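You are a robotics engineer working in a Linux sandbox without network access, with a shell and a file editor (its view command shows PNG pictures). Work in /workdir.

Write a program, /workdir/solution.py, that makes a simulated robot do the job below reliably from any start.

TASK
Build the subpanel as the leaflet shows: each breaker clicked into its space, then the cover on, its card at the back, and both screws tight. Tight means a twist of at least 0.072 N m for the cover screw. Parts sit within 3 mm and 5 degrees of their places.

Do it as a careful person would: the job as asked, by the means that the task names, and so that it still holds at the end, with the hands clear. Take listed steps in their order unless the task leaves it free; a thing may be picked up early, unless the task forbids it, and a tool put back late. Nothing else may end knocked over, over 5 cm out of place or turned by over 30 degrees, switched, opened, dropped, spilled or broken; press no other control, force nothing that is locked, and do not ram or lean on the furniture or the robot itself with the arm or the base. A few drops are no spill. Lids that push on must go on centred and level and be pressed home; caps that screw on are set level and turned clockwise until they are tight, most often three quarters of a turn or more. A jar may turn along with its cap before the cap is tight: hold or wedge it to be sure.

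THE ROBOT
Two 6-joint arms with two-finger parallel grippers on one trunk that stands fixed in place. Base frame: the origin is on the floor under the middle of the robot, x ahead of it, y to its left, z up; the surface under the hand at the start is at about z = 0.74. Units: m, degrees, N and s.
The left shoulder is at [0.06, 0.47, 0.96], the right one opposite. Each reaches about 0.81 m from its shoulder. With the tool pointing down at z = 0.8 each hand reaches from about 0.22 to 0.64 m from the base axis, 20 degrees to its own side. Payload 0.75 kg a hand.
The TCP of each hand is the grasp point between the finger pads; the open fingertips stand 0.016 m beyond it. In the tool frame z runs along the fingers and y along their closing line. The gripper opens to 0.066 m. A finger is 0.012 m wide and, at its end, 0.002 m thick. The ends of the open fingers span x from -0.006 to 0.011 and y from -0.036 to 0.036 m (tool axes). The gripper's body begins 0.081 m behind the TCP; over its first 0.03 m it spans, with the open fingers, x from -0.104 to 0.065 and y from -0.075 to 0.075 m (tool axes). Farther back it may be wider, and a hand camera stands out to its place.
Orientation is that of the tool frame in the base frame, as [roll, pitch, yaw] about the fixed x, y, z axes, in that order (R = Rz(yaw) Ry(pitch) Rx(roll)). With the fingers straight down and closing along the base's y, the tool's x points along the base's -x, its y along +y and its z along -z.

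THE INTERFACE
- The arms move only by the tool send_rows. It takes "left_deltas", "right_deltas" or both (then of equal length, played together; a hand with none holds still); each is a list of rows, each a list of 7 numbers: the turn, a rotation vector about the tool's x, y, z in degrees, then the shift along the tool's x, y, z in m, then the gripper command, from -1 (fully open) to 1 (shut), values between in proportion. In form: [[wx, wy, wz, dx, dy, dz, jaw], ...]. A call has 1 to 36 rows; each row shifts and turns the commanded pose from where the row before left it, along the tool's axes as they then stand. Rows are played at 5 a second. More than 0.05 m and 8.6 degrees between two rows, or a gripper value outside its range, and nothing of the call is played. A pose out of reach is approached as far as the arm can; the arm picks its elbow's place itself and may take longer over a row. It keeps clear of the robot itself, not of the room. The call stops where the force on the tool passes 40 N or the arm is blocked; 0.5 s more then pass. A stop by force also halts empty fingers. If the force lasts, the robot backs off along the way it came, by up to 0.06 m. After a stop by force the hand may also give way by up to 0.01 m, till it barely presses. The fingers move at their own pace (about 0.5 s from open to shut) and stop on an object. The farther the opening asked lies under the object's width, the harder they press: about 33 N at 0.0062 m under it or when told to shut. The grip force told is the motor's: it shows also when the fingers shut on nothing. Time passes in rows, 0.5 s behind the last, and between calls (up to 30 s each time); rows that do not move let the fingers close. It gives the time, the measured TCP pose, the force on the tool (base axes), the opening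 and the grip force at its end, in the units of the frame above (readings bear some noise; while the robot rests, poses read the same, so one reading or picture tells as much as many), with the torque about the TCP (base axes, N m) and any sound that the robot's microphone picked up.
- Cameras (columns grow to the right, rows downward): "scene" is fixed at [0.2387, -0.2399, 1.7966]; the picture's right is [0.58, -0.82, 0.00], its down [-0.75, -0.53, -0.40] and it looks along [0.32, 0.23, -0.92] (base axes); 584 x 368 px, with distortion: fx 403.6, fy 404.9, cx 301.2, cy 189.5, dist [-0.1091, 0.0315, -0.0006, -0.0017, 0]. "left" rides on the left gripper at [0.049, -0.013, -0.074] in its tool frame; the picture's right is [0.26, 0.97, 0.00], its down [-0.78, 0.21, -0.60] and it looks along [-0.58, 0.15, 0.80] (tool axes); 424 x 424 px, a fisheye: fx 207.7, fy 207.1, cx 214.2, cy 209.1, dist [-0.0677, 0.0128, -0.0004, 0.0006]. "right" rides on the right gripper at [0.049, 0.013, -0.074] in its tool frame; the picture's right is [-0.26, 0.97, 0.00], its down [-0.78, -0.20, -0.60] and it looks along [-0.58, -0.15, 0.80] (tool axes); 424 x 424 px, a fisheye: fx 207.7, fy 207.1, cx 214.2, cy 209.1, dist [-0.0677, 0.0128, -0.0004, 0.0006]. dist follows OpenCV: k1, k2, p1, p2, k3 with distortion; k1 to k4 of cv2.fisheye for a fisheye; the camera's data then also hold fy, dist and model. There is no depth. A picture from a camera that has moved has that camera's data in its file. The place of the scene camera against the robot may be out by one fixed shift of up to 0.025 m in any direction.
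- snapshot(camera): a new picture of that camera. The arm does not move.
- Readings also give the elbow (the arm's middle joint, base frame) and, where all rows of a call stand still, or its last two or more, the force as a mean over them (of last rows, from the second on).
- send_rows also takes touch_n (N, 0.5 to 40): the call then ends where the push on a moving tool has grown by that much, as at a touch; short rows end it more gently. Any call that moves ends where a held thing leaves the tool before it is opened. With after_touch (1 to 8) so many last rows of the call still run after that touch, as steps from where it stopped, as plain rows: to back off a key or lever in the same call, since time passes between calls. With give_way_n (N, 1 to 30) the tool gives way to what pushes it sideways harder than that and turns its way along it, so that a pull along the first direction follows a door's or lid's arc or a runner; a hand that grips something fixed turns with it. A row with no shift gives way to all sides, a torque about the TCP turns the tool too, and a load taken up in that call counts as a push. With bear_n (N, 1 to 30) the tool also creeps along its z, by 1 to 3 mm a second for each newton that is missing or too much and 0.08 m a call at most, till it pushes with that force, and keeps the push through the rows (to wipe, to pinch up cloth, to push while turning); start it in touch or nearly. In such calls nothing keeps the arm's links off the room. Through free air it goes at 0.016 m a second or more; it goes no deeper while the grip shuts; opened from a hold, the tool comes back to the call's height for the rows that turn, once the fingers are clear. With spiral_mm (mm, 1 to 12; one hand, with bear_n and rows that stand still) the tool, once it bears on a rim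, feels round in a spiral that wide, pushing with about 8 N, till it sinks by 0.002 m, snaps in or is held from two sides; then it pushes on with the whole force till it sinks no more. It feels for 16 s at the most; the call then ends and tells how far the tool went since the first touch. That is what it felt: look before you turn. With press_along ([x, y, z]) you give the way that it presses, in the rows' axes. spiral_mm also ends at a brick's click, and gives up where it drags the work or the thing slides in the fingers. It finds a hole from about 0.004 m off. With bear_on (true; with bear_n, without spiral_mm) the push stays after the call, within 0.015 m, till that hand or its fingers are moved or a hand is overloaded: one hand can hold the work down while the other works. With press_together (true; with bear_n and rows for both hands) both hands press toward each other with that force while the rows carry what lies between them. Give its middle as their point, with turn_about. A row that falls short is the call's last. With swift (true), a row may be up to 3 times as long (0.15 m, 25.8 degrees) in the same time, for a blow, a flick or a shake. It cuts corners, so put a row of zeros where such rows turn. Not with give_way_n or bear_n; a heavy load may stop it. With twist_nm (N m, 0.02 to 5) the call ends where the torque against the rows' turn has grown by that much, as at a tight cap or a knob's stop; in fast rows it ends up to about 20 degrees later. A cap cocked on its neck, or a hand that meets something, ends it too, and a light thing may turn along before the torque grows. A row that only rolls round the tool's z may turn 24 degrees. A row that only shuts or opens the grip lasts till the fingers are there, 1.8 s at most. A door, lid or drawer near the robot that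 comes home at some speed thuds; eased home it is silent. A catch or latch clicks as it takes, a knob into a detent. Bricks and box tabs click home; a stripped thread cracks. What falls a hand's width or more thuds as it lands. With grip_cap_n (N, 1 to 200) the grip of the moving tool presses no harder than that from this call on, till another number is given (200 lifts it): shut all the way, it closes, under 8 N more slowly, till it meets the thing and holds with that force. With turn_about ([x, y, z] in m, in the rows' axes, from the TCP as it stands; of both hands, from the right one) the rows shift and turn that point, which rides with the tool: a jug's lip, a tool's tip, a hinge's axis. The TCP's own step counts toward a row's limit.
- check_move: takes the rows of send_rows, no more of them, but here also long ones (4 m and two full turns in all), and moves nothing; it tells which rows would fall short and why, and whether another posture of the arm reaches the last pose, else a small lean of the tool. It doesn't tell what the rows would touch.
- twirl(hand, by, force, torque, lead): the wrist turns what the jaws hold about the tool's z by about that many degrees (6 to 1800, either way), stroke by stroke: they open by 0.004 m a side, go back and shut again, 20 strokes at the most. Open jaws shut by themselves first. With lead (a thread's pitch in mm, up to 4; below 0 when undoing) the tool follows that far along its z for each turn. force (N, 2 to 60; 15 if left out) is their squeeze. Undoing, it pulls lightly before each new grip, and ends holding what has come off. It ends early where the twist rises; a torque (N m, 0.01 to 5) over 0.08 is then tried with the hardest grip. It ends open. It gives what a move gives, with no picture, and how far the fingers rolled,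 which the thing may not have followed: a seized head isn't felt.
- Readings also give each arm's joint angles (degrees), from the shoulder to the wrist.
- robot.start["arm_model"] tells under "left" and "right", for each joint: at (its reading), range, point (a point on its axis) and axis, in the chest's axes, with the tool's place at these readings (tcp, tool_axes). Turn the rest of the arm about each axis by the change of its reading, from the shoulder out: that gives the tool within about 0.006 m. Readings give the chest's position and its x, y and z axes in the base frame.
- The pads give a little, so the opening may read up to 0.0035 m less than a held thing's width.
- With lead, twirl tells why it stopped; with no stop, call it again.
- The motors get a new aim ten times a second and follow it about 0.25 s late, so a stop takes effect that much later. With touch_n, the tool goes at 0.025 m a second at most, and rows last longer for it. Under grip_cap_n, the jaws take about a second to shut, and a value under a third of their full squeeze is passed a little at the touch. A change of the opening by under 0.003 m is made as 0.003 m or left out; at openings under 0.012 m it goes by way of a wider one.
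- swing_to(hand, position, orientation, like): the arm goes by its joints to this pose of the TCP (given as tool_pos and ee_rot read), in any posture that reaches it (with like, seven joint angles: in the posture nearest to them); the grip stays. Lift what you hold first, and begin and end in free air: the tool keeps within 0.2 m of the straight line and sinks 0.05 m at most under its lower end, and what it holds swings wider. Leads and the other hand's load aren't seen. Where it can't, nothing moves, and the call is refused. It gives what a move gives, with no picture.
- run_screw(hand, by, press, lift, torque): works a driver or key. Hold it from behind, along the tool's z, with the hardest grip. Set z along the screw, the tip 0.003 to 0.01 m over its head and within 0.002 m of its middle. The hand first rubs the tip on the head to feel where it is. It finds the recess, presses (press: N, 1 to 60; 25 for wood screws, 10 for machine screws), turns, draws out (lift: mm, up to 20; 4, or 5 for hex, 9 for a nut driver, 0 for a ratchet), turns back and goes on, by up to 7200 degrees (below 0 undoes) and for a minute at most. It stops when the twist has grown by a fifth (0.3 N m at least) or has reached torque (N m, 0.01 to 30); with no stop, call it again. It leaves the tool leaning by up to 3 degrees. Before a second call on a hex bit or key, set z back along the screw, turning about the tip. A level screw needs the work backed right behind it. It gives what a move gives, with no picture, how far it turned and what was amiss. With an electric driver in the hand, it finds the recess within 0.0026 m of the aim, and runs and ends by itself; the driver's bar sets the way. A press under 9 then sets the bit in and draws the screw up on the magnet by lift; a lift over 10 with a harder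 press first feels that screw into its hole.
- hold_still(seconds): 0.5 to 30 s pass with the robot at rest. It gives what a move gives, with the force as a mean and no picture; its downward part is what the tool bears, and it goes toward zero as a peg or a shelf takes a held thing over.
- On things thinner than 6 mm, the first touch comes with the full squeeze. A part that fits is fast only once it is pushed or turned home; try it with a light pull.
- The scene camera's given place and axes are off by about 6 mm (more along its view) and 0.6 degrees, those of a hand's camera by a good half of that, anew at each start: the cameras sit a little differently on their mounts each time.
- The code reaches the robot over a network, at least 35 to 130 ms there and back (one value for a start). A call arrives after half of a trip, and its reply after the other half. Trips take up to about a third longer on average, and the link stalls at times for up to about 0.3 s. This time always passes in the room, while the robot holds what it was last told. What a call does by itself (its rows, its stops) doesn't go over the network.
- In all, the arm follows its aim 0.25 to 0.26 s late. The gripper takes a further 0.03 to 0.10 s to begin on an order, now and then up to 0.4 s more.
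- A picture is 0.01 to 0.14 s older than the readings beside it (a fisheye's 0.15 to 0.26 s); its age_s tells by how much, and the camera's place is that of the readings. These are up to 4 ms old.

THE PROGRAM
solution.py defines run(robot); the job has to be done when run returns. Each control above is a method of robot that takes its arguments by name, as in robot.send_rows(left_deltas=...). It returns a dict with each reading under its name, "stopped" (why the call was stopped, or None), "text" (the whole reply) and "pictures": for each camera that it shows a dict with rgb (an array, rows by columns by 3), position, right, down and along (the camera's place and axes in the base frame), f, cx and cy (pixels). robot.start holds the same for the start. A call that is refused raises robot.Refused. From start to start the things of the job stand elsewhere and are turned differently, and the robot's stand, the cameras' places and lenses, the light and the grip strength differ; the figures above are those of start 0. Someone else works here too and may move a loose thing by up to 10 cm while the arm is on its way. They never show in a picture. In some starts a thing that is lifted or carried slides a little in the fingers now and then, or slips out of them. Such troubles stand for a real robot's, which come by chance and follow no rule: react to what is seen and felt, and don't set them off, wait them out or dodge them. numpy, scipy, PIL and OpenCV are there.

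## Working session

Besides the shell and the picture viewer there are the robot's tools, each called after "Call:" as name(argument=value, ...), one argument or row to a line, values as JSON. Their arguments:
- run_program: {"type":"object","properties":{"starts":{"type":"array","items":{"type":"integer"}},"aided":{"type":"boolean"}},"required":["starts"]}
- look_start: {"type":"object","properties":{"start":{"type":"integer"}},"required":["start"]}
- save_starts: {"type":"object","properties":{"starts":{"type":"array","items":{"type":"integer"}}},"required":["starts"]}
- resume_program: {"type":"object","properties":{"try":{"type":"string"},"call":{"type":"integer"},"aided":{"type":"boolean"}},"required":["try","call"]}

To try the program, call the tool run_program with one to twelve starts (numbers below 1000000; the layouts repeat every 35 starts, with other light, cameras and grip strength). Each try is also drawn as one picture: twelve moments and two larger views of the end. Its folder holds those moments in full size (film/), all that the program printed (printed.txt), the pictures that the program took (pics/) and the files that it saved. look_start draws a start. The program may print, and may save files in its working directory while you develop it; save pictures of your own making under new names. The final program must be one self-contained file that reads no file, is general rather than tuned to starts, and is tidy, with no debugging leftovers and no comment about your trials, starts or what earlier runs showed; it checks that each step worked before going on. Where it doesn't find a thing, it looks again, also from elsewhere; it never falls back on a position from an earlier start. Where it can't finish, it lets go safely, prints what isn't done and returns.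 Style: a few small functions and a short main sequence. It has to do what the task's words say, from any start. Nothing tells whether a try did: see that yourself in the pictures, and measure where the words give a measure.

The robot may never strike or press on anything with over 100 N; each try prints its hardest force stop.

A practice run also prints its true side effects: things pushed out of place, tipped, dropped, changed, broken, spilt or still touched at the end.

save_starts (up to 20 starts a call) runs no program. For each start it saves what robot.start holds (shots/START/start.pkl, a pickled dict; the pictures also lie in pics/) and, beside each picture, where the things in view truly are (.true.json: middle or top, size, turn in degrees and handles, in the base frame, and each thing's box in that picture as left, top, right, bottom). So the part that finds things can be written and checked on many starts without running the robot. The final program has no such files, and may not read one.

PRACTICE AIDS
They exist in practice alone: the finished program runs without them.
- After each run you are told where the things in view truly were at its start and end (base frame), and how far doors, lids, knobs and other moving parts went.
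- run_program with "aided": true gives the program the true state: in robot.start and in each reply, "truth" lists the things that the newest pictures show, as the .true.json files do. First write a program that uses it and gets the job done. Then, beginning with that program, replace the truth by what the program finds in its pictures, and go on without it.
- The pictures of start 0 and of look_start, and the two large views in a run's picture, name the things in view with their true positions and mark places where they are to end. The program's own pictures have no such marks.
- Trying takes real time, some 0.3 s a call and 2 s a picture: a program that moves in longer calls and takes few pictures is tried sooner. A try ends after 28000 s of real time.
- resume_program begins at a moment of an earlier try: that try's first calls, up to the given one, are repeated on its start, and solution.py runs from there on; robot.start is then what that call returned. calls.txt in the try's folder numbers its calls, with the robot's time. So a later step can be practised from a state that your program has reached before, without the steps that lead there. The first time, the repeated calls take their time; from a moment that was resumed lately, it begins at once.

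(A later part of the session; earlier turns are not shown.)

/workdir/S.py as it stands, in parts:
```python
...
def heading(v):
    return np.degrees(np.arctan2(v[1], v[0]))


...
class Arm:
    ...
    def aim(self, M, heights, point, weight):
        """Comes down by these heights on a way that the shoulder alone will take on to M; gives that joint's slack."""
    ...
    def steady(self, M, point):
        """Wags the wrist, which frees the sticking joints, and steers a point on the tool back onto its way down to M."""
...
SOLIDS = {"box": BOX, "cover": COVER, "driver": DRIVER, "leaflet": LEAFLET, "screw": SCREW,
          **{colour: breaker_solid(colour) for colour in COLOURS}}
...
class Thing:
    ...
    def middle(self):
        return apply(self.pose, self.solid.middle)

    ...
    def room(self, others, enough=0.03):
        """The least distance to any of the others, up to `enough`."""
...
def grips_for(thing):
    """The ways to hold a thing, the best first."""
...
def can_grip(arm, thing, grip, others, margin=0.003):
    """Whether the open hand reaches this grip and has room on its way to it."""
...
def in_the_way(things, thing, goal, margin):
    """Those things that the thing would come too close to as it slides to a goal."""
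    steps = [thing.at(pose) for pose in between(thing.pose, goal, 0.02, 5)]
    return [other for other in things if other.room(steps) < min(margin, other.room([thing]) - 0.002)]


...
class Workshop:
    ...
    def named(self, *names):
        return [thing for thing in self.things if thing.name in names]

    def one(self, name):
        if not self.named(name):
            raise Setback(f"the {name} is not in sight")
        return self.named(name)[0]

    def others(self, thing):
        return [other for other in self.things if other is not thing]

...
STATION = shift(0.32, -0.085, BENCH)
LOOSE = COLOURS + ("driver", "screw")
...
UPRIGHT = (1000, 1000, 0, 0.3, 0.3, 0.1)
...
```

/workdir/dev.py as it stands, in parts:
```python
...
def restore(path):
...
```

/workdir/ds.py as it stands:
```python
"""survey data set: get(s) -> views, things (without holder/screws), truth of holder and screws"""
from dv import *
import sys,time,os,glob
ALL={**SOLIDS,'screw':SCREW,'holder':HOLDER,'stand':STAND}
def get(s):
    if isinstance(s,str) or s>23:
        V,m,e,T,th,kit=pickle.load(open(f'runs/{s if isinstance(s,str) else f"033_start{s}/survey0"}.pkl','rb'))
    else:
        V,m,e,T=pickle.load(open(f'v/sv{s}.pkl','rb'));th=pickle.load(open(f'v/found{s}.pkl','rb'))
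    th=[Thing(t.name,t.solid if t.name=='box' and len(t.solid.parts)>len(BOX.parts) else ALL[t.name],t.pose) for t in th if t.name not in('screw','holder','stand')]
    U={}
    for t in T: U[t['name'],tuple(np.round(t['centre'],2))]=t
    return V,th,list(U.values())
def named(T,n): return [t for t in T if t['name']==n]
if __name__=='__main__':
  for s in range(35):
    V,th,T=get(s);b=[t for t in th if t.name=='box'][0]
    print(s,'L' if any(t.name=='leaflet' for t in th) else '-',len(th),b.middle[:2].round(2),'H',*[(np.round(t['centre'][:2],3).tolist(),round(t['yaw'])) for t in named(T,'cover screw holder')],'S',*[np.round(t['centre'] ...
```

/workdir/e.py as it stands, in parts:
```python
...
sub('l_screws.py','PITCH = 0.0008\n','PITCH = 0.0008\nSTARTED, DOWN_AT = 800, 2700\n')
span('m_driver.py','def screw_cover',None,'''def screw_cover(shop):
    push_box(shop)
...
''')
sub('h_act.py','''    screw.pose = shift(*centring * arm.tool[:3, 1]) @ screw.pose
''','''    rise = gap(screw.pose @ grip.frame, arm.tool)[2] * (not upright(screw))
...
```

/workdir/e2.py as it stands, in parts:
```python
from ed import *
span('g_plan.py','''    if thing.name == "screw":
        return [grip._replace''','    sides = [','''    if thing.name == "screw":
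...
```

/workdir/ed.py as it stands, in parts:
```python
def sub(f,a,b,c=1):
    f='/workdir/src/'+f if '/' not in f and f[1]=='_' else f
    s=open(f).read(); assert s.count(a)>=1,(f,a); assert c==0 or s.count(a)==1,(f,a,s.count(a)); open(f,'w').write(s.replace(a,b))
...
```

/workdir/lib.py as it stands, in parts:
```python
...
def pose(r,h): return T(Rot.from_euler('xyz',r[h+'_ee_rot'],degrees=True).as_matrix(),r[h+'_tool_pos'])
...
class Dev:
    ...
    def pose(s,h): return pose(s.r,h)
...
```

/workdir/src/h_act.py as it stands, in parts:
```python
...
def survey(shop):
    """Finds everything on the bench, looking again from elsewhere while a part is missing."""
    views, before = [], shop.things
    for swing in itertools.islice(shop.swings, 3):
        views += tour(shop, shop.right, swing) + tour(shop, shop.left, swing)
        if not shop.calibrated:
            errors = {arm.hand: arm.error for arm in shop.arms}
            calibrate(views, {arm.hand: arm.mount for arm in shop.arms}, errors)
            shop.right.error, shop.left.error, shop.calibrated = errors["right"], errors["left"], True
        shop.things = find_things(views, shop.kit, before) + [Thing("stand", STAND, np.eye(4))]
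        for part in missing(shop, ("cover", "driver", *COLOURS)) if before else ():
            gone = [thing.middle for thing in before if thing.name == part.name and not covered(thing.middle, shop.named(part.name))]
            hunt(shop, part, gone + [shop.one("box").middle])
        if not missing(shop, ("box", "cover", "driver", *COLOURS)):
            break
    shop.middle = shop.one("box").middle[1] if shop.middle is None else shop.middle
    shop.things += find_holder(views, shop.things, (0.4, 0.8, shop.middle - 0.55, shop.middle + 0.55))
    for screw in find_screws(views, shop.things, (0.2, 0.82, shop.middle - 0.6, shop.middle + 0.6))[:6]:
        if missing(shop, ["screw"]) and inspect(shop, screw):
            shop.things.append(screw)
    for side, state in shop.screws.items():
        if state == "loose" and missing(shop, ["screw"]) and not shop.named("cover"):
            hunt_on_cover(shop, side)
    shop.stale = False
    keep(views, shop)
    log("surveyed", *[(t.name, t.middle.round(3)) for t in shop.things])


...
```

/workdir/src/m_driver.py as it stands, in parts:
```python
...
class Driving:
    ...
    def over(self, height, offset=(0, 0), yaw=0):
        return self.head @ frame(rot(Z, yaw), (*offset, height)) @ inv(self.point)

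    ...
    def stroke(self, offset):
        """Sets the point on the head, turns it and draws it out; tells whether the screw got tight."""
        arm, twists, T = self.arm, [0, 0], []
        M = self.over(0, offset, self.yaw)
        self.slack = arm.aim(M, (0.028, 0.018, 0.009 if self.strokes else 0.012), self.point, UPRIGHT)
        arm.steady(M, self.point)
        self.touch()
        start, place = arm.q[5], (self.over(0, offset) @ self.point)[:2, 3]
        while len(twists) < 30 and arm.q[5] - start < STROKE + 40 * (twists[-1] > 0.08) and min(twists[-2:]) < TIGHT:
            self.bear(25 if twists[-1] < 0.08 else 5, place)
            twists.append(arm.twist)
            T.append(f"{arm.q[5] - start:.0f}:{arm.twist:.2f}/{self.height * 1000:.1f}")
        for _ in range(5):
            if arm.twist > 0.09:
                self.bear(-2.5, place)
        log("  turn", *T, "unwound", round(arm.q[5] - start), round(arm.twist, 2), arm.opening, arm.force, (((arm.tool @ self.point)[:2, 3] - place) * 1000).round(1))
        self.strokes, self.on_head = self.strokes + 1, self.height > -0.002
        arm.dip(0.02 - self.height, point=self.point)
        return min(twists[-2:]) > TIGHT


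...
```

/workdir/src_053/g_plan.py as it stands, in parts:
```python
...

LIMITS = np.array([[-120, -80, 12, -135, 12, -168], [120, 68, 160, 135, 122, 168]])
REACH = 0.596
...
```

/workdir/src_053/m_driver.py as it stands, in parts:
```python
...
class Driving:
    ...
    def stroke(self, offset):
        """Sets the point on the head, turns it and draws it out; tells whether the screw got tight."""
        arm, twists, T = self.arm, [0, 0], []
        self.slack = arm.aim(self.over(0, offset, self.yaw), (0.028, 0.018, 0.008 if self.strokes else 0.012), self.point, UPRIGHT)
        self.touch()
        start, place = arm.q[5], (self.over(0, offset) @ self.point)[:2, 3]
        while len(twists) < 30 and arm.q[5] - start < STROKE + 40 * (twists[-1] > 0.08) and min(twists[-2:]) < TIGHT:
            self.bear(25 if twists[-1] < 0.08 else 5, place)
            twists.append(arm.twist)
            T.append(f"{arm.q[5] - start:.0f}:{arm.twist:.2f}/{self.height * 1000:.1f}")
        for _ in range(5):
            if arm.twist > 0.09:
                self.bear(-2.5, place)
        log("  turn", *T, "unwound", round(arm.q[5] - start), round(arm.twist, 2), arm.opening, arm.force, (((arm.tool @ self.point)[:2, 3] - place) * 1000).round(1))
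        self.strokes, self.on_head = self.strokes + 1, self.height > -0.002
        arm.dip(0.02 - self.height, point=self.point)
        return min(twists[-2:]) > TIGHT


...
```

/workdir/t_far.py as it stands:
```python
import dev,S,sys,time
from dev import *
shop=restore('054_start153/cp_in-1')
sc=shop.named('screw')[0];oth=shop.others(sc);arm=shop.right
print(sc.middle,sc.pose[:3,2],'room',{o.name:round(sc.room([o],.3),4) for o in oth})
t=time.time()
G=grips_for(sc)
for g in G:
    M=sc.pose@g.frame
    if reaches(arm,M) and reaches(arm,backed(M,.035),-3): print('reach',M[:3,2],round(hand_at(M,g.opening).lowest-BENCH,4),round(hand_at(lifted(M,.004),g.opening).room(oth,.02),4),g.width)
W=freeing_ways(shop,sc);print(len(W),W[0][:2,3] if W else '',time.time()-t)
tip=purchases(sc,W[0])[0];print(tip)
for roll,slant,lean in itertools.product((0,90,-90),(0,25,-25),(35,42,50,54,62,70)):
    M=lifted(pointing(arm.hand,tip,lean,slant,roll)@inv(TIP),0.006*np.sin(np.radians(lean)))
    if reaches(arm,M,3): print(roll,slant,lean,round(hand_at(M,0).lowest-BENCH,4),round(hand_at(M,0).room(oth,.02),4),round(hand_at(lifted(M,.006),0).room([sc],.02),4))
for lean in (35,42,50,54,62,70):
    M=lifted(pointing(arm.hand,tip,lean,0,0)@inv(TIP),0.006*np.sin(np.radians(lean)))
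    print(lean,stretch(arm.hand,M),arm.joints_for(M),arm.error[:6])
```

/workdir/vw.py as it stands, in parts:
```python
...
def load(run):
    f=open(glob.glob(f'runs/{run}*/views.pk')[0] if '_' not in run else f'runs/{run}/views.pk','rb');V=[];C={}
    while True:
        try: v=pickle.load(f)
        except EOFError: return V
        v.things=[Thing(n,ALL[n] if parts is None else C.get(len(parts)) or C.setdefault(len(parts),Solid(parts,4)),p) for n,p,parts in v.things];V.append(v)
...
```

View /workdir/v/a.png

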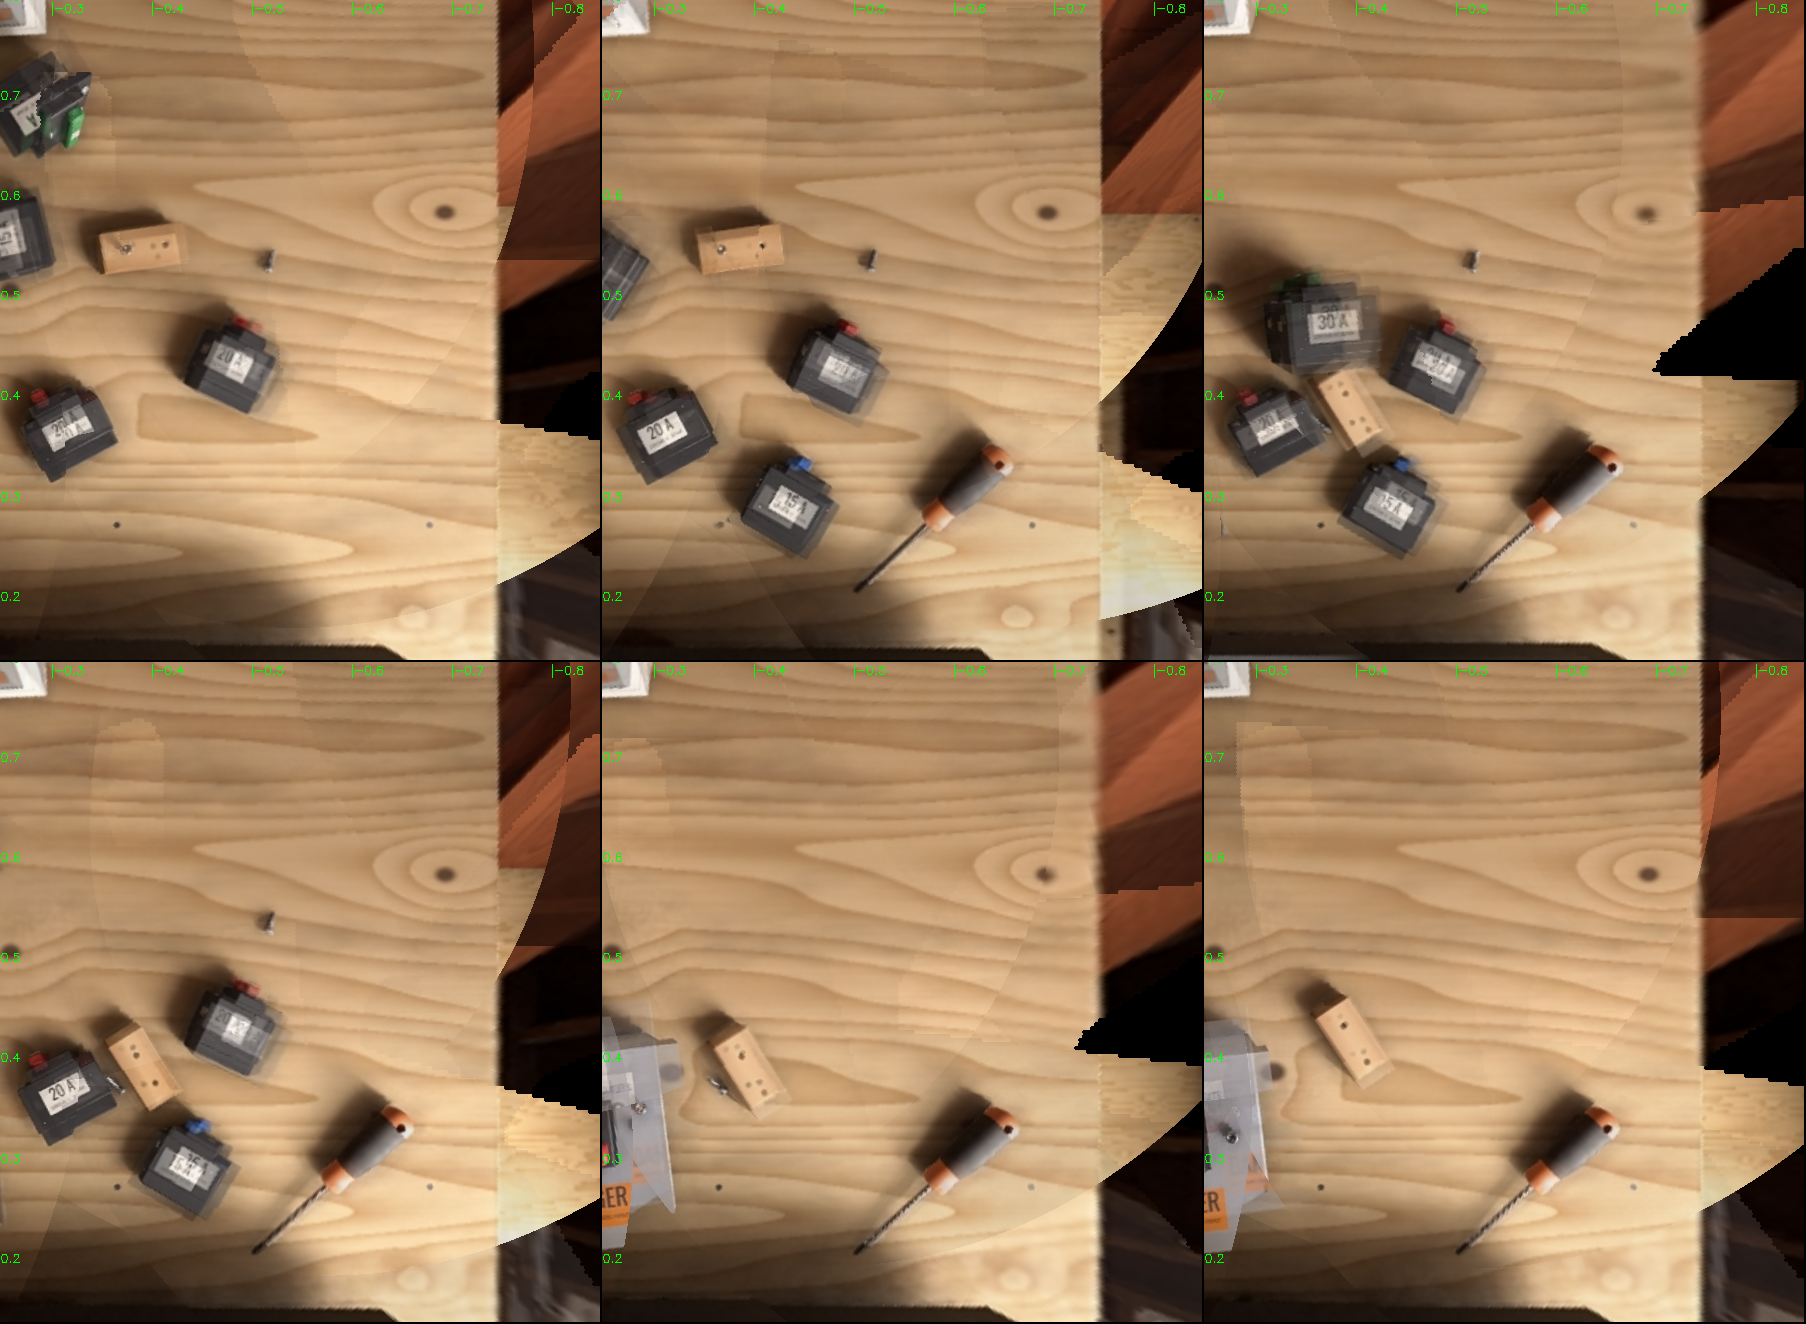

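```bash
cd /workdir && export OMP_NUM_THREADS=1; cp -r src src_054; python3 - <<'E'
from ed import *
sub('m_driver.py',"""        M = self.over(0, offset, self.yaw)
        self.slack = arm.aim(M, (0.028, 0.018, 0.009 if self.strokes else 0.012), self.point, UPRIGHT)
        arm.steady(M, self.point)
""","""        self.slack = arm.aim(self.over(0, offset, self.yaw), (0.028, 0.018, 0.008 if self.strokes else 0.012), self.point, UPRIGHT)
""")
sub('h_act.py',"(0.2, 0.82, shop.middle - 0.6, shop.middle + 0.6)","(0.185, 0.82, shop.middle - 0.685, shop.middle + 0.685)")
sub('g_plan.py',"[120, 68, 160","[120, 69, 160")
E
diff src_053/m_driver.py src/m_driver.py; python3 build.py; python3 t_far.py; sed -n 1,200p dev.py | head -120
```

```text
[ 0.7318 -0.179   0.7435] [0.9853 0.0988 0.1392] room {'box': np.float64(0.2824), 'leaflet': np.float64(0.0105), 'driver': 0.3, 'stand': 0.3, 'holder': np.float64(0.1432)}
48 [-0.0779 -0.045 ] 1.4668898582458496
[ 0.7318 -0.179   0.7455]
35 0.6113846719817564 [23.4511 81.5687 11.3866 -0.2539 51.3466  1.3948] [-0.0274  0.233  -0.1685  0.2539  0.6337 -1.3948]
42 0.5915816089946206 [23.4511 70.8465 36.3011 -0.2539 30.1543  1.3948] [-0.0274  0.233  -0.1685  0.2539  0.6337 -1.3948]
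50 0.5725204412052526 [23.4511 66.5301 49.5715 -0.2539 13.2002  1.3948] [-0.0274  0.233  -0.1685  0.2539  0.6337 -1.3948]
54 0.5646511218191548 [23.4511 65.6693 53.8885 -0.2539  5.744   1.3948] [-0.0274  0.233  -0.1685  0.2539  0.6337 -1.3948]
62 0.552671302836159 [  23.4511   65.5665   59.757   179.7461    6.7543 -178.6052] [-0.0274  0.233  -0.1685  0.2539  0.6337 -1.3948]
70 0.546158529060208 [  23.4511   67.1605   62.6814  179.7461   19.2726 -178.6052] [-0.0274  0.233  -0.1685  0.2539  0.6337 -1.3948]
"""dev harness: logging, checkpoints, resume"""
import S,pickle,os,time,traceback,copy
from S import *
np.set_printoptions(precision=4,suppress=True,linewidth=200)
MM=np.array([1000,1000,1000,1,1,1])
class Counting:
    def __init__(s,r): s._r=r;s.n=0;s.start=r.start;s.Refused=r.Refused;s.t=0;s.truth=[];s.seen={}
    def __getattr__(s,k):
        f=getattr(s._r,k)
        def g(**a):
            s.n+=1
            if s.n>CAP: raise RuntimeError("call cap")
            r=f(**a);s.t=r.get('t',s.t)
            pickle.dump((s.n,k,a,{x:y for x,y in r.items() if x not in('pictures','truth')},[(x.hand,x.command) for x in ARMS]),TR);TR.flush()
            if k=='snapshot': s.truth=r.get('truth',[]);s.seen.update({(t['name'],tuple(t['centre'])):t for t in s.truth})
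            elif r.get('stopped') or 'heard' in r['text'] or 'out of reach' in r['text']:
                log('   !!',k,r.get('stopped') or '',*[l[:150] for l in r['text'].split('\n') if 'heard' in l or 'out of reach' in l])
            return r
        return g
CAP=3000;ARMS=[];TR=None;R=None;LOG=None;VS=None;NV=0
def log(*a): print(f'[{R.n} {R.t:.0f}s]',*a,file=LOG,flush=True)
def g1(A,B): return (gap(A,B)*MM).round(1)
def note(shop,view,thing,tag,value='',before=None,pose=None):
    global NV
    pose=thing.pose if pose is None and thing is not None else pose;ex=[]
    if view is not None:
        v=copy.copy(view);v.__dict__.pop('tones',0);v.__dict__.pop('clear',0)
        v.tag=f'{NV} {tag} {thing.name if thing else ""}';v.things=([thing.at(thing.pose)] if thing else [])+[o.at(o.pose) for o in shop.things if o is not thing];v.truth=R.truth
        v.things=[(t.name,t.pose,None if t.solid in S.SOLIDS.values() or t.name in('screw','holder','stand') else t.solid.parts) for t in v.things]
        pickle.dump(v,VS);VS.flush();ex.append(f'v{NV}');NV+=1
        if thing is not None and R.truth:
            t=min(R.truth,key=lambda t:norm(t['centre']-thing.middle));ex.append(f"truth {t['name']} {((t['centre']-thing.middle)*1e3).round(1)} tilt {t['tilt']}")
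    log(tag,thing.name if thing else '',np.round(value,4) if not isinstance(value,str) else value,'' if before is None else g1(before,pose),*ex)
NS=0
def keep(views,shop):
    global NS
    W=[copy.copy(v) for v in views]
    for v in W: v.__dict__.pop('tones',0);v.__dict__.pop('clear',0)
    pickle.dump((W,{a.hand:a.mount for a in shop.arms},{a.hand:a.error for a in shop.arms},list(R.seen.values()),shop.things,shop.kit),open(f'survey{NS}.pkl','wb'));NS+=1;R.seen={}
    ARMS[:]=shop.arms
def checkpoint(shop,tag):
    for a in shop.arms: a.robot=None
    pickle.dump((R.n,shop),open(f'cp_{tag}.pkl','wb'));log('CHECKPOINT',tag)
    for a in shop.arms: a.robot=R
def restore(path):
    n,shop=pickle.load(open(f'/workdir/runs/{path}.pkl','rb'))
    for a in shop.arms: a.robot=R
    for t in shop.things+shop.kit:
        for s in list(S.SOLIDS.values())+[S.SCREW,S.HOLDER,S.STAND]:
            if len(s.parts)==len(t.solid.parts) and [p for p,_ in s.parts]==[p for p,_ in t.solid.parts]: t.solid=s
    ARMS[:]=shop.arms
    if 'screws' not in shop.__dict__: shop.screws={s:'entered' if s in shop.entered else 'loose' for s in (-1,1)}
    for a in shop.arms: a.read(a.reply);a.__dict__.setdefault('carried',());a.__dict__.setdefault('swivelled',False)
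    return shop
def begin(robot):
    global R,LOG,VS,TR
    TR=open('trace.pk','wb')
    R=Counting(robot);LOG=open('log.txt','w');VS=open('views.pk','wb');S.note=note;S.checkpoint=checkpoint;S.log=log;S.keep=keep
    return R
def guarded(f):
    def run(robot):
        try: f(begin(robot))
        except Exception as e: log(traceback.format_exc());print('EXC',repr(e)[:200])
        print('calls',R.n,'t',round(R.t),'cpu',round(time.process_time()))
    return run
```

```bash
cd /workdir && cut -c1-170 runs/054_start162/log.txt | grep -n -E "SETBACK|surveyed|shoved|blocked|drag|CHECKPOINT" | head -50; cat src/d_shapes.py | sed -n 1,160p
```

```text
7:[101 205s] surveyed ('box', array([ 0.57 , -0.046,  0.777])) ('cover', array([0.679, 0.334, 0.755])) ('leaflet', array([ 0.853, -0.073,  0.874])) ('green', array([ 0.66 ,
23:[155 320s] SETBACK the right arm was stopped on its way
30:[257 519s] surveyed ('box', array([ 0.57 , -0.047,  0.778])) ('cover', array([0.679, 0.334, 0.754])) ('leaflet', array([ 0.852, -0.074,  0.874])) ('green', array([ 0.66 ,
31:[257 519s] SETBACK the box cannot be drawn near
38:[354 708s] surveyed ('box', array([ 0.57 , -0.047,  0.778])) ('cover', array([0.679, 0.334, 0.755])) ('leaflet', array([ 0.852, -0.073,  0.875])) ('green', array([ 0.66 ,
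39:[354 708s] SETBACK the box cannot be drawn near
46:[451 894s] surveyed ('box', array([ 0.57 , -0.046,  0.778])) ('cover', array([0.679, 0.335, 0.754])) ('leaflet', array([ 0.852, -0.073,  0.874])) ('green', array([ 0.66 ,
47:[451 894s] SETBACK the box cannot be drawn near
54:[548 1080s] surveyed ('box', array([ 0.57 , -0.046,  0.778])) ('cover', array([0.679, 0.334, 0.754])) ('leaflet', array([ 0.852, -0.074,  0.875])) ('green', array([ 0.66 
55:[548 1080s] SETBACK the box cannot be drawn near
62:[645 1272s] surveyed ('box', array([ 0.57 , -0.046,  0.778])) ('cover', array([0.679, 0.334, 0.754])) ('leaflet', array([ 0.852, -0.073,  0.875])) ('green', array([ 0.66 
72:[683 1342s] drag lead [-0.0086  0.0077 -0.    ] [16.69  5.06 -6.98]
74:[685 1344s] drag lead [-0.0094  0.0079  0.    ] [15.85  2.03 -1.36]
76:[687 1347s] drag lead [-0.008   0.0069  0.    ] [14.14  2.27 -3.16]
82:[701 1375s] SETBACK the right arm was stopped on its way
89:[802 1572s] surveyed ('box', array([ 0.321, -0.09 ,  0.777])) ('cover', array([0.679, 0.334, 0.754])) ('leaflet', array([ 0.851, -0.075,  0.875])) ('blue', array([0.464, 
117:[854 1654s] CHECKPOINT 0
144:[895 1709s] CHECKPOINT 1
163:[925 1761s] CHECKPOINT 2
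193:[988 1878s] CHECKPOINT 3
213:[1020 1921s] CHECKPOINT 4
243:[1081 2043s] CHECKPOINT 5
269:[1131 2118s] CHECKPOINT 6
271:[1140 2137s] drag lead [ 0.0007 -0.0003  0.    ] [ 8.53 -3.44 -3.47]
273:[1142 2140s] drag lead [0.0005 0.0003 0.    ] [ 6.23 -3.27 -4.3 ]
275:[1144 2142s] drag lead [ 0.0008 -0.0002  0.    ] [ 5.9  -3.57 -4.79]
335:[1278 2382s] CHECKPOINT 7
363:[1389 2682s] CHECKPOINT in-1
400:[1533 3013s] CHECKPOINT in1
438:[1722 3417s] CHECKPOINT down
487:[1879 3794s] CHECKPOINT 8
490:[1884 3810s] CHECKPOINT 9


# ---------------------------------------------------------------- shapes (sizes in mm; x to the back, y to the left)

PAINTS = {"wood": (190, 160, 110), "dark": (59, 57, 52), "white": (207, 200, 174), "steel": (145, 146, 137),
          "floor": (70, 65, 55), "black": (27, 24, 21), "metal": (105, 100, 90), "copper": (110, 65, 35),
          "orange": (209, 122, 63), "red": (170, 62, 54), "blue": (62, 95, 145), "yellow": (175, 132, 40),
          "green": (54, 109, 61), "pine": (200, 155, 95)}
PAINT = {name: number for number, name in enumerate(PAINTS)}
HIDDEN = len(PAINTS)
MURKY = [PAINT["dark"], PAINT["floor"], PAINT["black"]]


def block(paint, x, y, z):
    """A box; each extent is a pair of limits or a half size."""
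    return paint, list(itertools.product(*[(-e, e) if np.isscalar(e) else e for e in (x, y, z)]))


def rod(paint, radii, heights, y=0):
    angles = np.radians(np.arange(0, 360, 30))
    return paint, [(r * np.cos(a), y + r * np.sin(a), z) for a in angles for r, z in np.broadcast(radii, heights)]


class Solid:
    """A union of convex parts, with points along their edges."""

    def __init__(self, parts, spacing=3):
        self.parts, planes, points, tangents = parts, [], [], []
        for _, corners in parts:
            hull = ConvexHull(np.array(corners) / 1000)
            planes.append(np.unique(hull.equations.round(6) + 0.0, axis=0))
            for facet, (others, ends) in enumerate(zip(hull.neighbors, hull.simplices)):
                for k, other in enumerate(others):
                    if other > facet and hull.equations[facet, :3] @ hull.equations[other, :3] < 0.999:
                        a, b = hull.points[np.delete(ends, k)]
                        count = max(1, round(1000 * norm(b - a) / spacing))
                        points.append(a + (b - a) * (np.arange(count)[:, None] + 0.5) / count)
                        tangents.append(np.tile(unit(b - a), (count, 1)))
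        self.planes = np.vstack(planes)
        self.starts = np.cumsum([0] + [len(p) for p in planes[:-1]])
        self.paints = np.array([PAINT.get(paint, HIDDEN) for paint, _ in parts])
        self.corners = np.vstack([corners for _, corners in parts]) / 1000
        self.middle = (self.corners.min(0) + self.corners.max(0)) / 2
        self.half = self.corners.max(0) - self.middle
        self.radius = norm(self.corners - self.middle, axis=1).max()
        outside = self.distance(np.vstack(points)) > -1e-4
        self.points, self.tangents = np.vstack(points)[outside], np.vstack(tangents)[outside]
        mix = np.random.default_rng(0).dirichlet
        self.inner = np.vstack([mix(np.full(len(corners), 2 / len(corners)), 40) @ corners for _, corners in parts]) / 1000
        self.shell = np.vstack([self.corners, self.points[::max(1, round(12 / spacing))]])

    def distance(self, points):
        heights = points @ self.planes[:, :3].T + self.planes[:, 3]
        return np.maximum.reduceat(heights, self.starts, axis=1).min(1)

    def cast(self, origins, rays):
        """How far each ray goes till it hits, and the paint there."""
        speed = rays @ self.planes[:, :3].T + 1e-12
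        t = -(origins @ self.planes[:, :3].T + self.planes[:, 3]) / speed
        enter = np.maximum.reduceat(np.where(speed < 0, t, 0), self.starts, axis=1)
        leave = np.minimum.reduceat(np.where(speed > 0, t, np.inf), self.starts, axis=1)
        enter[enter >= leave] = np.inf
        return enter.min(1), self.paints[enter.argmin(1)]


def breaker_solid(colour):
    w = 25 if colour == "green" else 12.3
    return Solid([block("dark", 35.5, w - 2, (0, 14)), block("dark", 37.1, w, (14, 58.5)),
                  block("dark", 21.5, w - 0.2, (58.5, 70.6)), block("white", 20.6, w + 0.2, (23.5, 48.8)),
                  block(colour, (-16.7, -3.6), w - 3.5, (70.6, 81)), block(colour, (23.1, 36.7), w - 1.6, (57, 58.8))])


BOSS, RIM, SHEET = 122, 74, 11.5
LID = shift(0, 0, 0.0645)
SPACES = 25.4 * (3.5 - np.arange(8))
BOX = Solid([block("floor", 79, 134, (0, 3)), block("black", 40.3, 104, (3, 18.5))]
            + [block("steel", (77.2 * s, 79.7 * s), 134.5, (0, RIM)) for s in (1, -1)]
            + [block("steel", 79.7, (132 * s, 134.5 * s), (0, RIM)) for s in (1, -1)]
            + [rod("steel", 10.2, (RIM - 3, RIM), y=BOSS * s) for s in (1, -1)]
            + [rod("dark", 2, (RIM - 3, RIM + 0.1), y=BOSS * s) for s in (1, -1)]
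            + [block("copper", (15.3, 30.2), (y - 2.3, y + 2.3), (17, 24)) for y in SPACES], 4)
COVER = Solid([block("steel", (23 * s, 83.2 * s), 138.4, (9.6, SHEET)) for s in (1, -1)]
              + [block("steel", 24, (102.2 * s, 138.4 * s), (9.6, SHEET)) for s in (1, -1)]
              + [block("steel", (81.5 * s, 83.2 * s), 138.4, (0, 9.6)) for s in (1, -1)]
              + [block("steel", 83.2, (136.7 * s, 138.4 * s), (0, 9.6)) for s in (1, -1)]
              + [block("white", (29.9, 66.3), 102.2, (10, SHEET + 0.2)),
                 block("orange", (-66.3, -36.8), (-110, -50.4), (10, SHEET + 0.2)),
                 block("dark", (-54.9, -44.3), 21, (SHEET, 31.5))]
              + [block("dark", 3, (BOSS * s - 3, BOSS * s + 3), (10, SHEET + 0.1)) for s in (1, -1)], 4)
SCREW = Solid([rod("metal", 2, (0, 18.5)), rod("metal", 4.3, (18.5, 22))], 1)
SCREW_FILL = np.array([point for point in itertools.product(np.arange(-3.5, 4), np.arange(-3.5, 4), np.arange(1, 22, 2))
                       if np.hypot(*point[:2]) < (4.3 if point[2] > 18.5 else 2)]) / 1000
HOLDER = Solid([block("pine", 19, 40, (0, 19))] + [rod("dark", 2, (15, 19.1), y=20 * s) for s in (1, -1)])
DRIVER = Solid([rod("metal", 2.9, (-102, -5)), rod("orange", (10, 12.8, 12.2), (-5, 0, 19.5)),
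                rod("dark", (12.2, 15.1, 16.2, 16.3), (19.5, 36, 52, 85)), rod("orange", (16.3, 14.8, 8), (85, 96, 102))], 5)
LEAFLET = Solid([("white", [(x, y, z) for x, z in ((0, 0), (0, 3), (190, 265), (193, 0)) for y in (-210, 210)])], 10)
STAND = Solid([block("stand", (-100, 185), 700, (700, 860))], 40)
UNKNOWN = Solid([block("unknown", 110, 110, (0, 130))], 40)
COLOURS = ("green", "red", "blue", "yellow")
SOLIDS = {"box": BOX, "cover": COVER, "driver": DRIVER, "leaflet": LEAFLET, "screw": SCREW,
          **{colour: breaker_solid(colour) for colour in COLOURS}}


def hole(side):
    """Where in the box a screw's hole meets the cover's face."""
    return LID @ shift(0, side * BOSS / 1000, SHEET / 1000)


def finger_parts(opening, grown=0.0):
    sections = ((16.5 + grown, 6, 2), (-50, 30, 24), (-75, 30, 24))
    return [("hand", [(3 + a * (half + grown), s * (opening / 2 + b), z) for z, half, thick in sections
                      for a in (1, -1) for b in (-grown, thick + grown)]) for s in (1, -1)]


@functools.lru_cache(None)
def fingers(opening):
    """What the fingers may hide, in the tool frame."""
    return Solid(finger_parts(opening, 1.5), 20)


@functools.lru_cache(None)
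def hand_solid(opening):
    """The fingers as they are and the rest of the hand with 5 mm to spare, in the tool frame."""
    housing = [(x, y, z) for x, z in ((-110, -112), (-99, -87), (-70, -83), (-35, -90), (-35, -130), (-82, -142))
               for y in (-27, 27)]
    return Solid(finger_parts(opening) + [block("hand", (-40, 38), 80, (-130, -72)), ("hand", housing),
                                          block("hand", (30, 70), 32, (-115, -70)),
                                          block("hand", 42, 42, (-240, -130))], 9)


class Thing:
    def __init__(self, name, solid, pose):
        self.name, self.solid, self.pose = name, solid, pose

    @property
    def middle(self):
        return apply(self.pose, self.solid.middle)

    @property
    def lowest(self):
        return (self.solid.corners @ self.pose[2, :3]).min() + self.pose[2, 3]

    def at(self, pose):
        return Thing(self.name, self.solid, pose)

    def room(self, others, enough=0.03):
        """The least distance to any of the others, up to `enough`."""
        for other in others:
            if norm(self.middle - other.middle) < self.solid.radius + other.solid.radius + enough:
                for a, b in ((self, other), (other, self)):
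                    points = apply(inv(b.pose) @ a.pose, a.solid.shell)
                    points = points[(abs(points - b.solid.middle) < b.solid.half + enough).all(1)]
                    enough = min(enough, b.solid.distance(points).min()) if len(points) else enough
        return enough


def hand_at(M, opening):
    return Thing("hand", hand_solid(round(opening * 1000)), M)
```

```bash
cd /workdir && export OMP_NUM_THREADS=1; cat t_dry.py; cat > t_st.py <<'E'
import dev,S,sys,time
from dev import *
shop=restore('054_start162/cp_0')
W,m,e,seen,things,kit=pickle.load(open(f'runs/054_start162/survey{sys.argv[1]}.pkl','rb'))
for t in things:
    for s in list(S.SOLIDS.values())+[S.SCREW,S.HOLDER,S.STAND]:
        if len(s.parts)==len(t.solid.parts) and [p for p,_ in s.parts]==[p for p,_ in t.solid.parts]: t.solid=s
shop.things=things
for t in things: print(t.name,t.middle.round(3),t.pose[2,:3].round(2),round(heading(t.pose[:3,0])),round(t.lowest,4))
box=shop.one('box')
print('in way',[(t.name,t.middle.round(3)) for t in in_the_way(shop.named(*LOOSE),box,STATION,0)])
for t in in_the_way(shop.named(*LOOSE),box,STATION,0):
    oth=shop.others(t)
    print({o.name:round(t.room([o],.3),3) for o in oth})
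    for arm in shop.arms: print(arm.hand,sum(can_grip(arm,t,g,oth) for g in grips_for(t)))
E
python3 t_st.py 1; python3 t_st.py 5; sed -n 8,24p runs/054_start162/log.txt | cut -c1-200;  sed -n 62,72p runs/054_start162/log.txt | cut -c1-200
```

```text
import dev,S,sys
from dev import *
from ds import get,named
shop0=dev.restore('046_start53/cp_in-1')
ev=[];E=np.load('v/errors.npy')
def take(shop,arm,t,g): 
    M=t.pose@g.frame;ev.append(f"{np.degrees(np.arcsin(abs(M[:3,1]@t.pose[:3,2]))):.0f}");return g
def put(shop,arm,t,g,p): t.pose=p.pose
S.take,S.put=take,put
S.shove=lambda *a: False
rng=np.random.default_rng(0)
for s in map(int,sys.argv[1:]):
    V,th,T=get(s);h=named(T,'cover screw holder')[0]
    base=[t for t in shop0.things if t.name in('box','driver','stand')]+[t for t in th if t.name=='leaflet']
    base.append(Thing('holder',HOLDER,frame(rot(Z,h['yaw']+90),[*h['centre'][:2],BENCH])))
    c=max((np.array(t['centre']) for t in named(T,'cover screw')),key=lambda c:norm(c[:2]-SHOULDER['right'][:2]))
    for k in range(8):
        res=[]
        for yaw in range(0,360,30):
            shop0.right.error[:6]=E[rng.integers(len(E))]
            sc=resting(Thing('screw',SCREW,frame(rot(Y,82))),c+rng.normal(0,.003,3),yaw)
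            shop0.things=[t.at(t.pose) for t in base]+[sc];ev.clear()
            try: S.fetch_screw(shop0);res.append('+'.join(ev) or '-')
            except Setback: res.append('X')
        print(s,*res,flush=True)
box [ 0.57  -0.047  0.778] [-0.01  0.    1.  ] 0 0.7402
cover [0.679 0.334 0.754] [0. 0. 1.] -19 0.7382
leaflet [ 0.852 -0.074  0.874] [-0.   -0.01  1.  ] -1 0.7395
green [ 0.66  -0.242  0.765] [-0. -1. -0.] -173 0.74
blue [0.464 0.382 0.75 ] [-0. -1.  0.] 18 0.7379
yellow [0.374 0.238 0.752] [ 0. -1. -0.] -49 0.7394
red [ 0.372 -0.451  0.752] [-0. -1.  0.] -16 0.7398
blue [ 0.38  -0.319  0.781] [-0.01 -0.    1.  ] 165 0.7401
red [ 0.499 -0.318  0.781] [ 0. -0.  1.] 15 0.7404
red [ 0.48  -0.499  0.781] [ 0. -0.  1.] 1 0.7403
driver [ 0.477 -0.034  0.757] [ 1.   -0.    0.02] -86 0.7417
stand [0.042 0.    0.78 ] [0. 0. 1.] 0 0.7
holder [ 0.601 -0.376  0.75 ] [0. 0. 1.] 180 0.74
screw [ 0.569 -0.44   0.744] [-0.99 -0.    0.14] -80 0.74
screw [ 0.639 -0.324  0.744] [-0.99 -0.    0.14] -14 0.74
in way [('driver', array([ 0.477, -0.034,  0.757]))]
{'box': np.float64(0.001), 'cover': np.float64(0.146), 'leaflet': np.float64(0.217), 'green': np.float64(0.122), 'blue': np.float64(0.152), 'yellow': np.float64(0.14), 'red': 0.3, 'stand': np.float64(0.263), 'holder': np.float64(0.2), 'screw': np.float64(0.18)}
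right 0
left 0
box [ 0.57  -0.046  0.778] [-0. -0.  1.] 0 0.7402
cover [0.679 0.334 0.754] [-0.  0.  1.] -19 0.7386
leaflet [ 0.852 -0.073  0.875] [-0.01  0.01  1.  ] -1 0.7402
green [ 0.66  -0.242  0.765] [-0. -1. -0.] -173 0.7399
blue [0.464 0.382 0.75 ] [-0.   -1.   -0.01] 18 0.7375
yellow [0.374 0.238 0.752] [-0. -1. -0.] -49 0.7392
blue [ 0.38  -0.319  0.781] [-0.  0.  1.] 165 0.7406
red [ 0.372 -0.452  0.753] [-0. -1.  0.] -15 0.7401
red [ 0.499 -0.318  0.782] [-0. -0.  1.] 15 0.7414
red [ 0.48  -0.499  0.781] [ 0.   -0.01  1.  ] 0 0.7403
driver [ 0.477 -0.033  0.755] [ 1.   -0.    0.06] -86 0.7418
stand [0.042 0.    0.78 ] [0. 0. 1.] 0 0.7
holder [ 0.601 -0.376  0.75 ] [0. 0. 1.] 180 0.74
screw [ 0.568 -0.44   0.744] [-0.99 -0.    0.14] -79 0.74
screw [ 0.639 -0.324  0.744] [-0.99 -0.    0.14] -14 0.74
in way [('driver', array([ 0.477, -0.033,  0.755]))]
{'box': np.float64(0.001), 'cover': np.float64(0.146), 'leaflet': np.float64(0.215), 'green': np.float64(0.121), 'blue': np.float64(0.151), 'yellow': np.float64(0.138), 'red': 0.3, 'stand': np.float64(0.265), 'holder': np.float64(0.201), 'screw': np.float64(0.18)}
right 0
left 0
[105 220s] confirm red 0.7128 [-1.1 -0.3 -0.4  0.   0.1  0.1] v6
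[108 225s] taken red 0.0432 [-0.8 -0.8  0.3 -0.3  0.3 -0. ]
[110 232s] held red 0.85 [-0.6 -0.3 -0.8  0.3  0.6  0.4] v7
[115 238s] confirm red 0.7221 [-1.1  1.3  1.3 -0.  -0.1 -0.2] v8
[119 249s] confirm blue 0.665 [ 0.5 -0.5 -0.3  0.2  0.2  0.1] v9
[123 255s] taken blue 0.0432 [ 0.5 -0.3  1.3  0.2 -0.5  0.3]
[125 262s] held blue 0.7825 [ 0.9  1.2 -1.2  0.9 -0.8 -0.5] v10
[131 271s] confirm blue 0.3541 [ 0.5  1.3  0.2  0.  -0.  -0.1] v11
[135 282s] confirm red 0.7353 [ 0.5  0.3 -1.2 -0.1 -0.1 -0.1] v12
[138 286s] taken red 0.0432 [-1.7 -0.8 -0.4 -0.1  0.3 -0.2]
[141 296s] held red 0.8365 [-0.1  0.4  0.2  0.5 -0.1 -0.1] v13
[146 303s] confirm red 0.7115 [ 0.   0.2  1.7 -0.  -0.1 -0.4] v14
[149 310s] confirm driver 0.5032 [ 0.1  2.9 -2.2 -0.5  0.  -0.6] v15
[154 318s] taken driver 0.033 [ 1.5  1.3  1.4  0.2 -0.8  0.1]
[155 320s]    !! send_rows stopped in row 5 (right hand): the held thing left the tool; the commanded pose is now the measured one
[155 320s] SETBACK the right arm was stopped on its way
[248 501s] inspect screw 0.7114 [  -1.9   21.8    0.     0.    -0.  -170.5] v16
[645 1272s] surveyed ('box', array([ 0.57 , -0.046,  0.778])) ('cover', array([0.679, 0.334, 0.754])) ('leaflet', array([ 0.852, -0.073,  0.875])) ('green', array([ 0.66 , -0.242,  0.765])) ('blue', a
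[648 1280s] confirm driver 0.3398 [-3.1  3.4 -0.6 -0.3 -0.  -3.2] v46
[652 1286s] taken driver 0.0267 [-1.  -1.6 -0.2 -0.5 -0.2 -0.2]
[654 1291s] held driver 0.6265 [ 4.8 -1.  -4.1  0.5 -0.5  1.9] v47
[660 1299s] confirm driver 0.4791 [-5.   0.6 -1.  -0.1  0.1 -2.5] v48
[663 1304s] confirm driver 0.4922 [ 2.5 -1.6 -2.1 -0.2  0.2  3.1] v49
[668 1312s] taken driver 0.0323 [ 0.  -0.3  0.4 -0.2 -0.1 -0.2]
[670 1318s] held driver 0.6309 [ 0.1 -1.1 -2.2 -1.3 -2.6  0.5] v50
[676 1326s] confirm driver 0.4561 [-3.2 -2.1 -2.8  0.3  0.3 -1.3] v51
[679 1334s] confirm box 0.6492 [ 0.  -0.1 -0.5  0.1 -0.3 -0.2] v52
[683 1342s] drag lead [-0.0086  0.0077 -0.    ] [16.69  5.06 -6.98]
```

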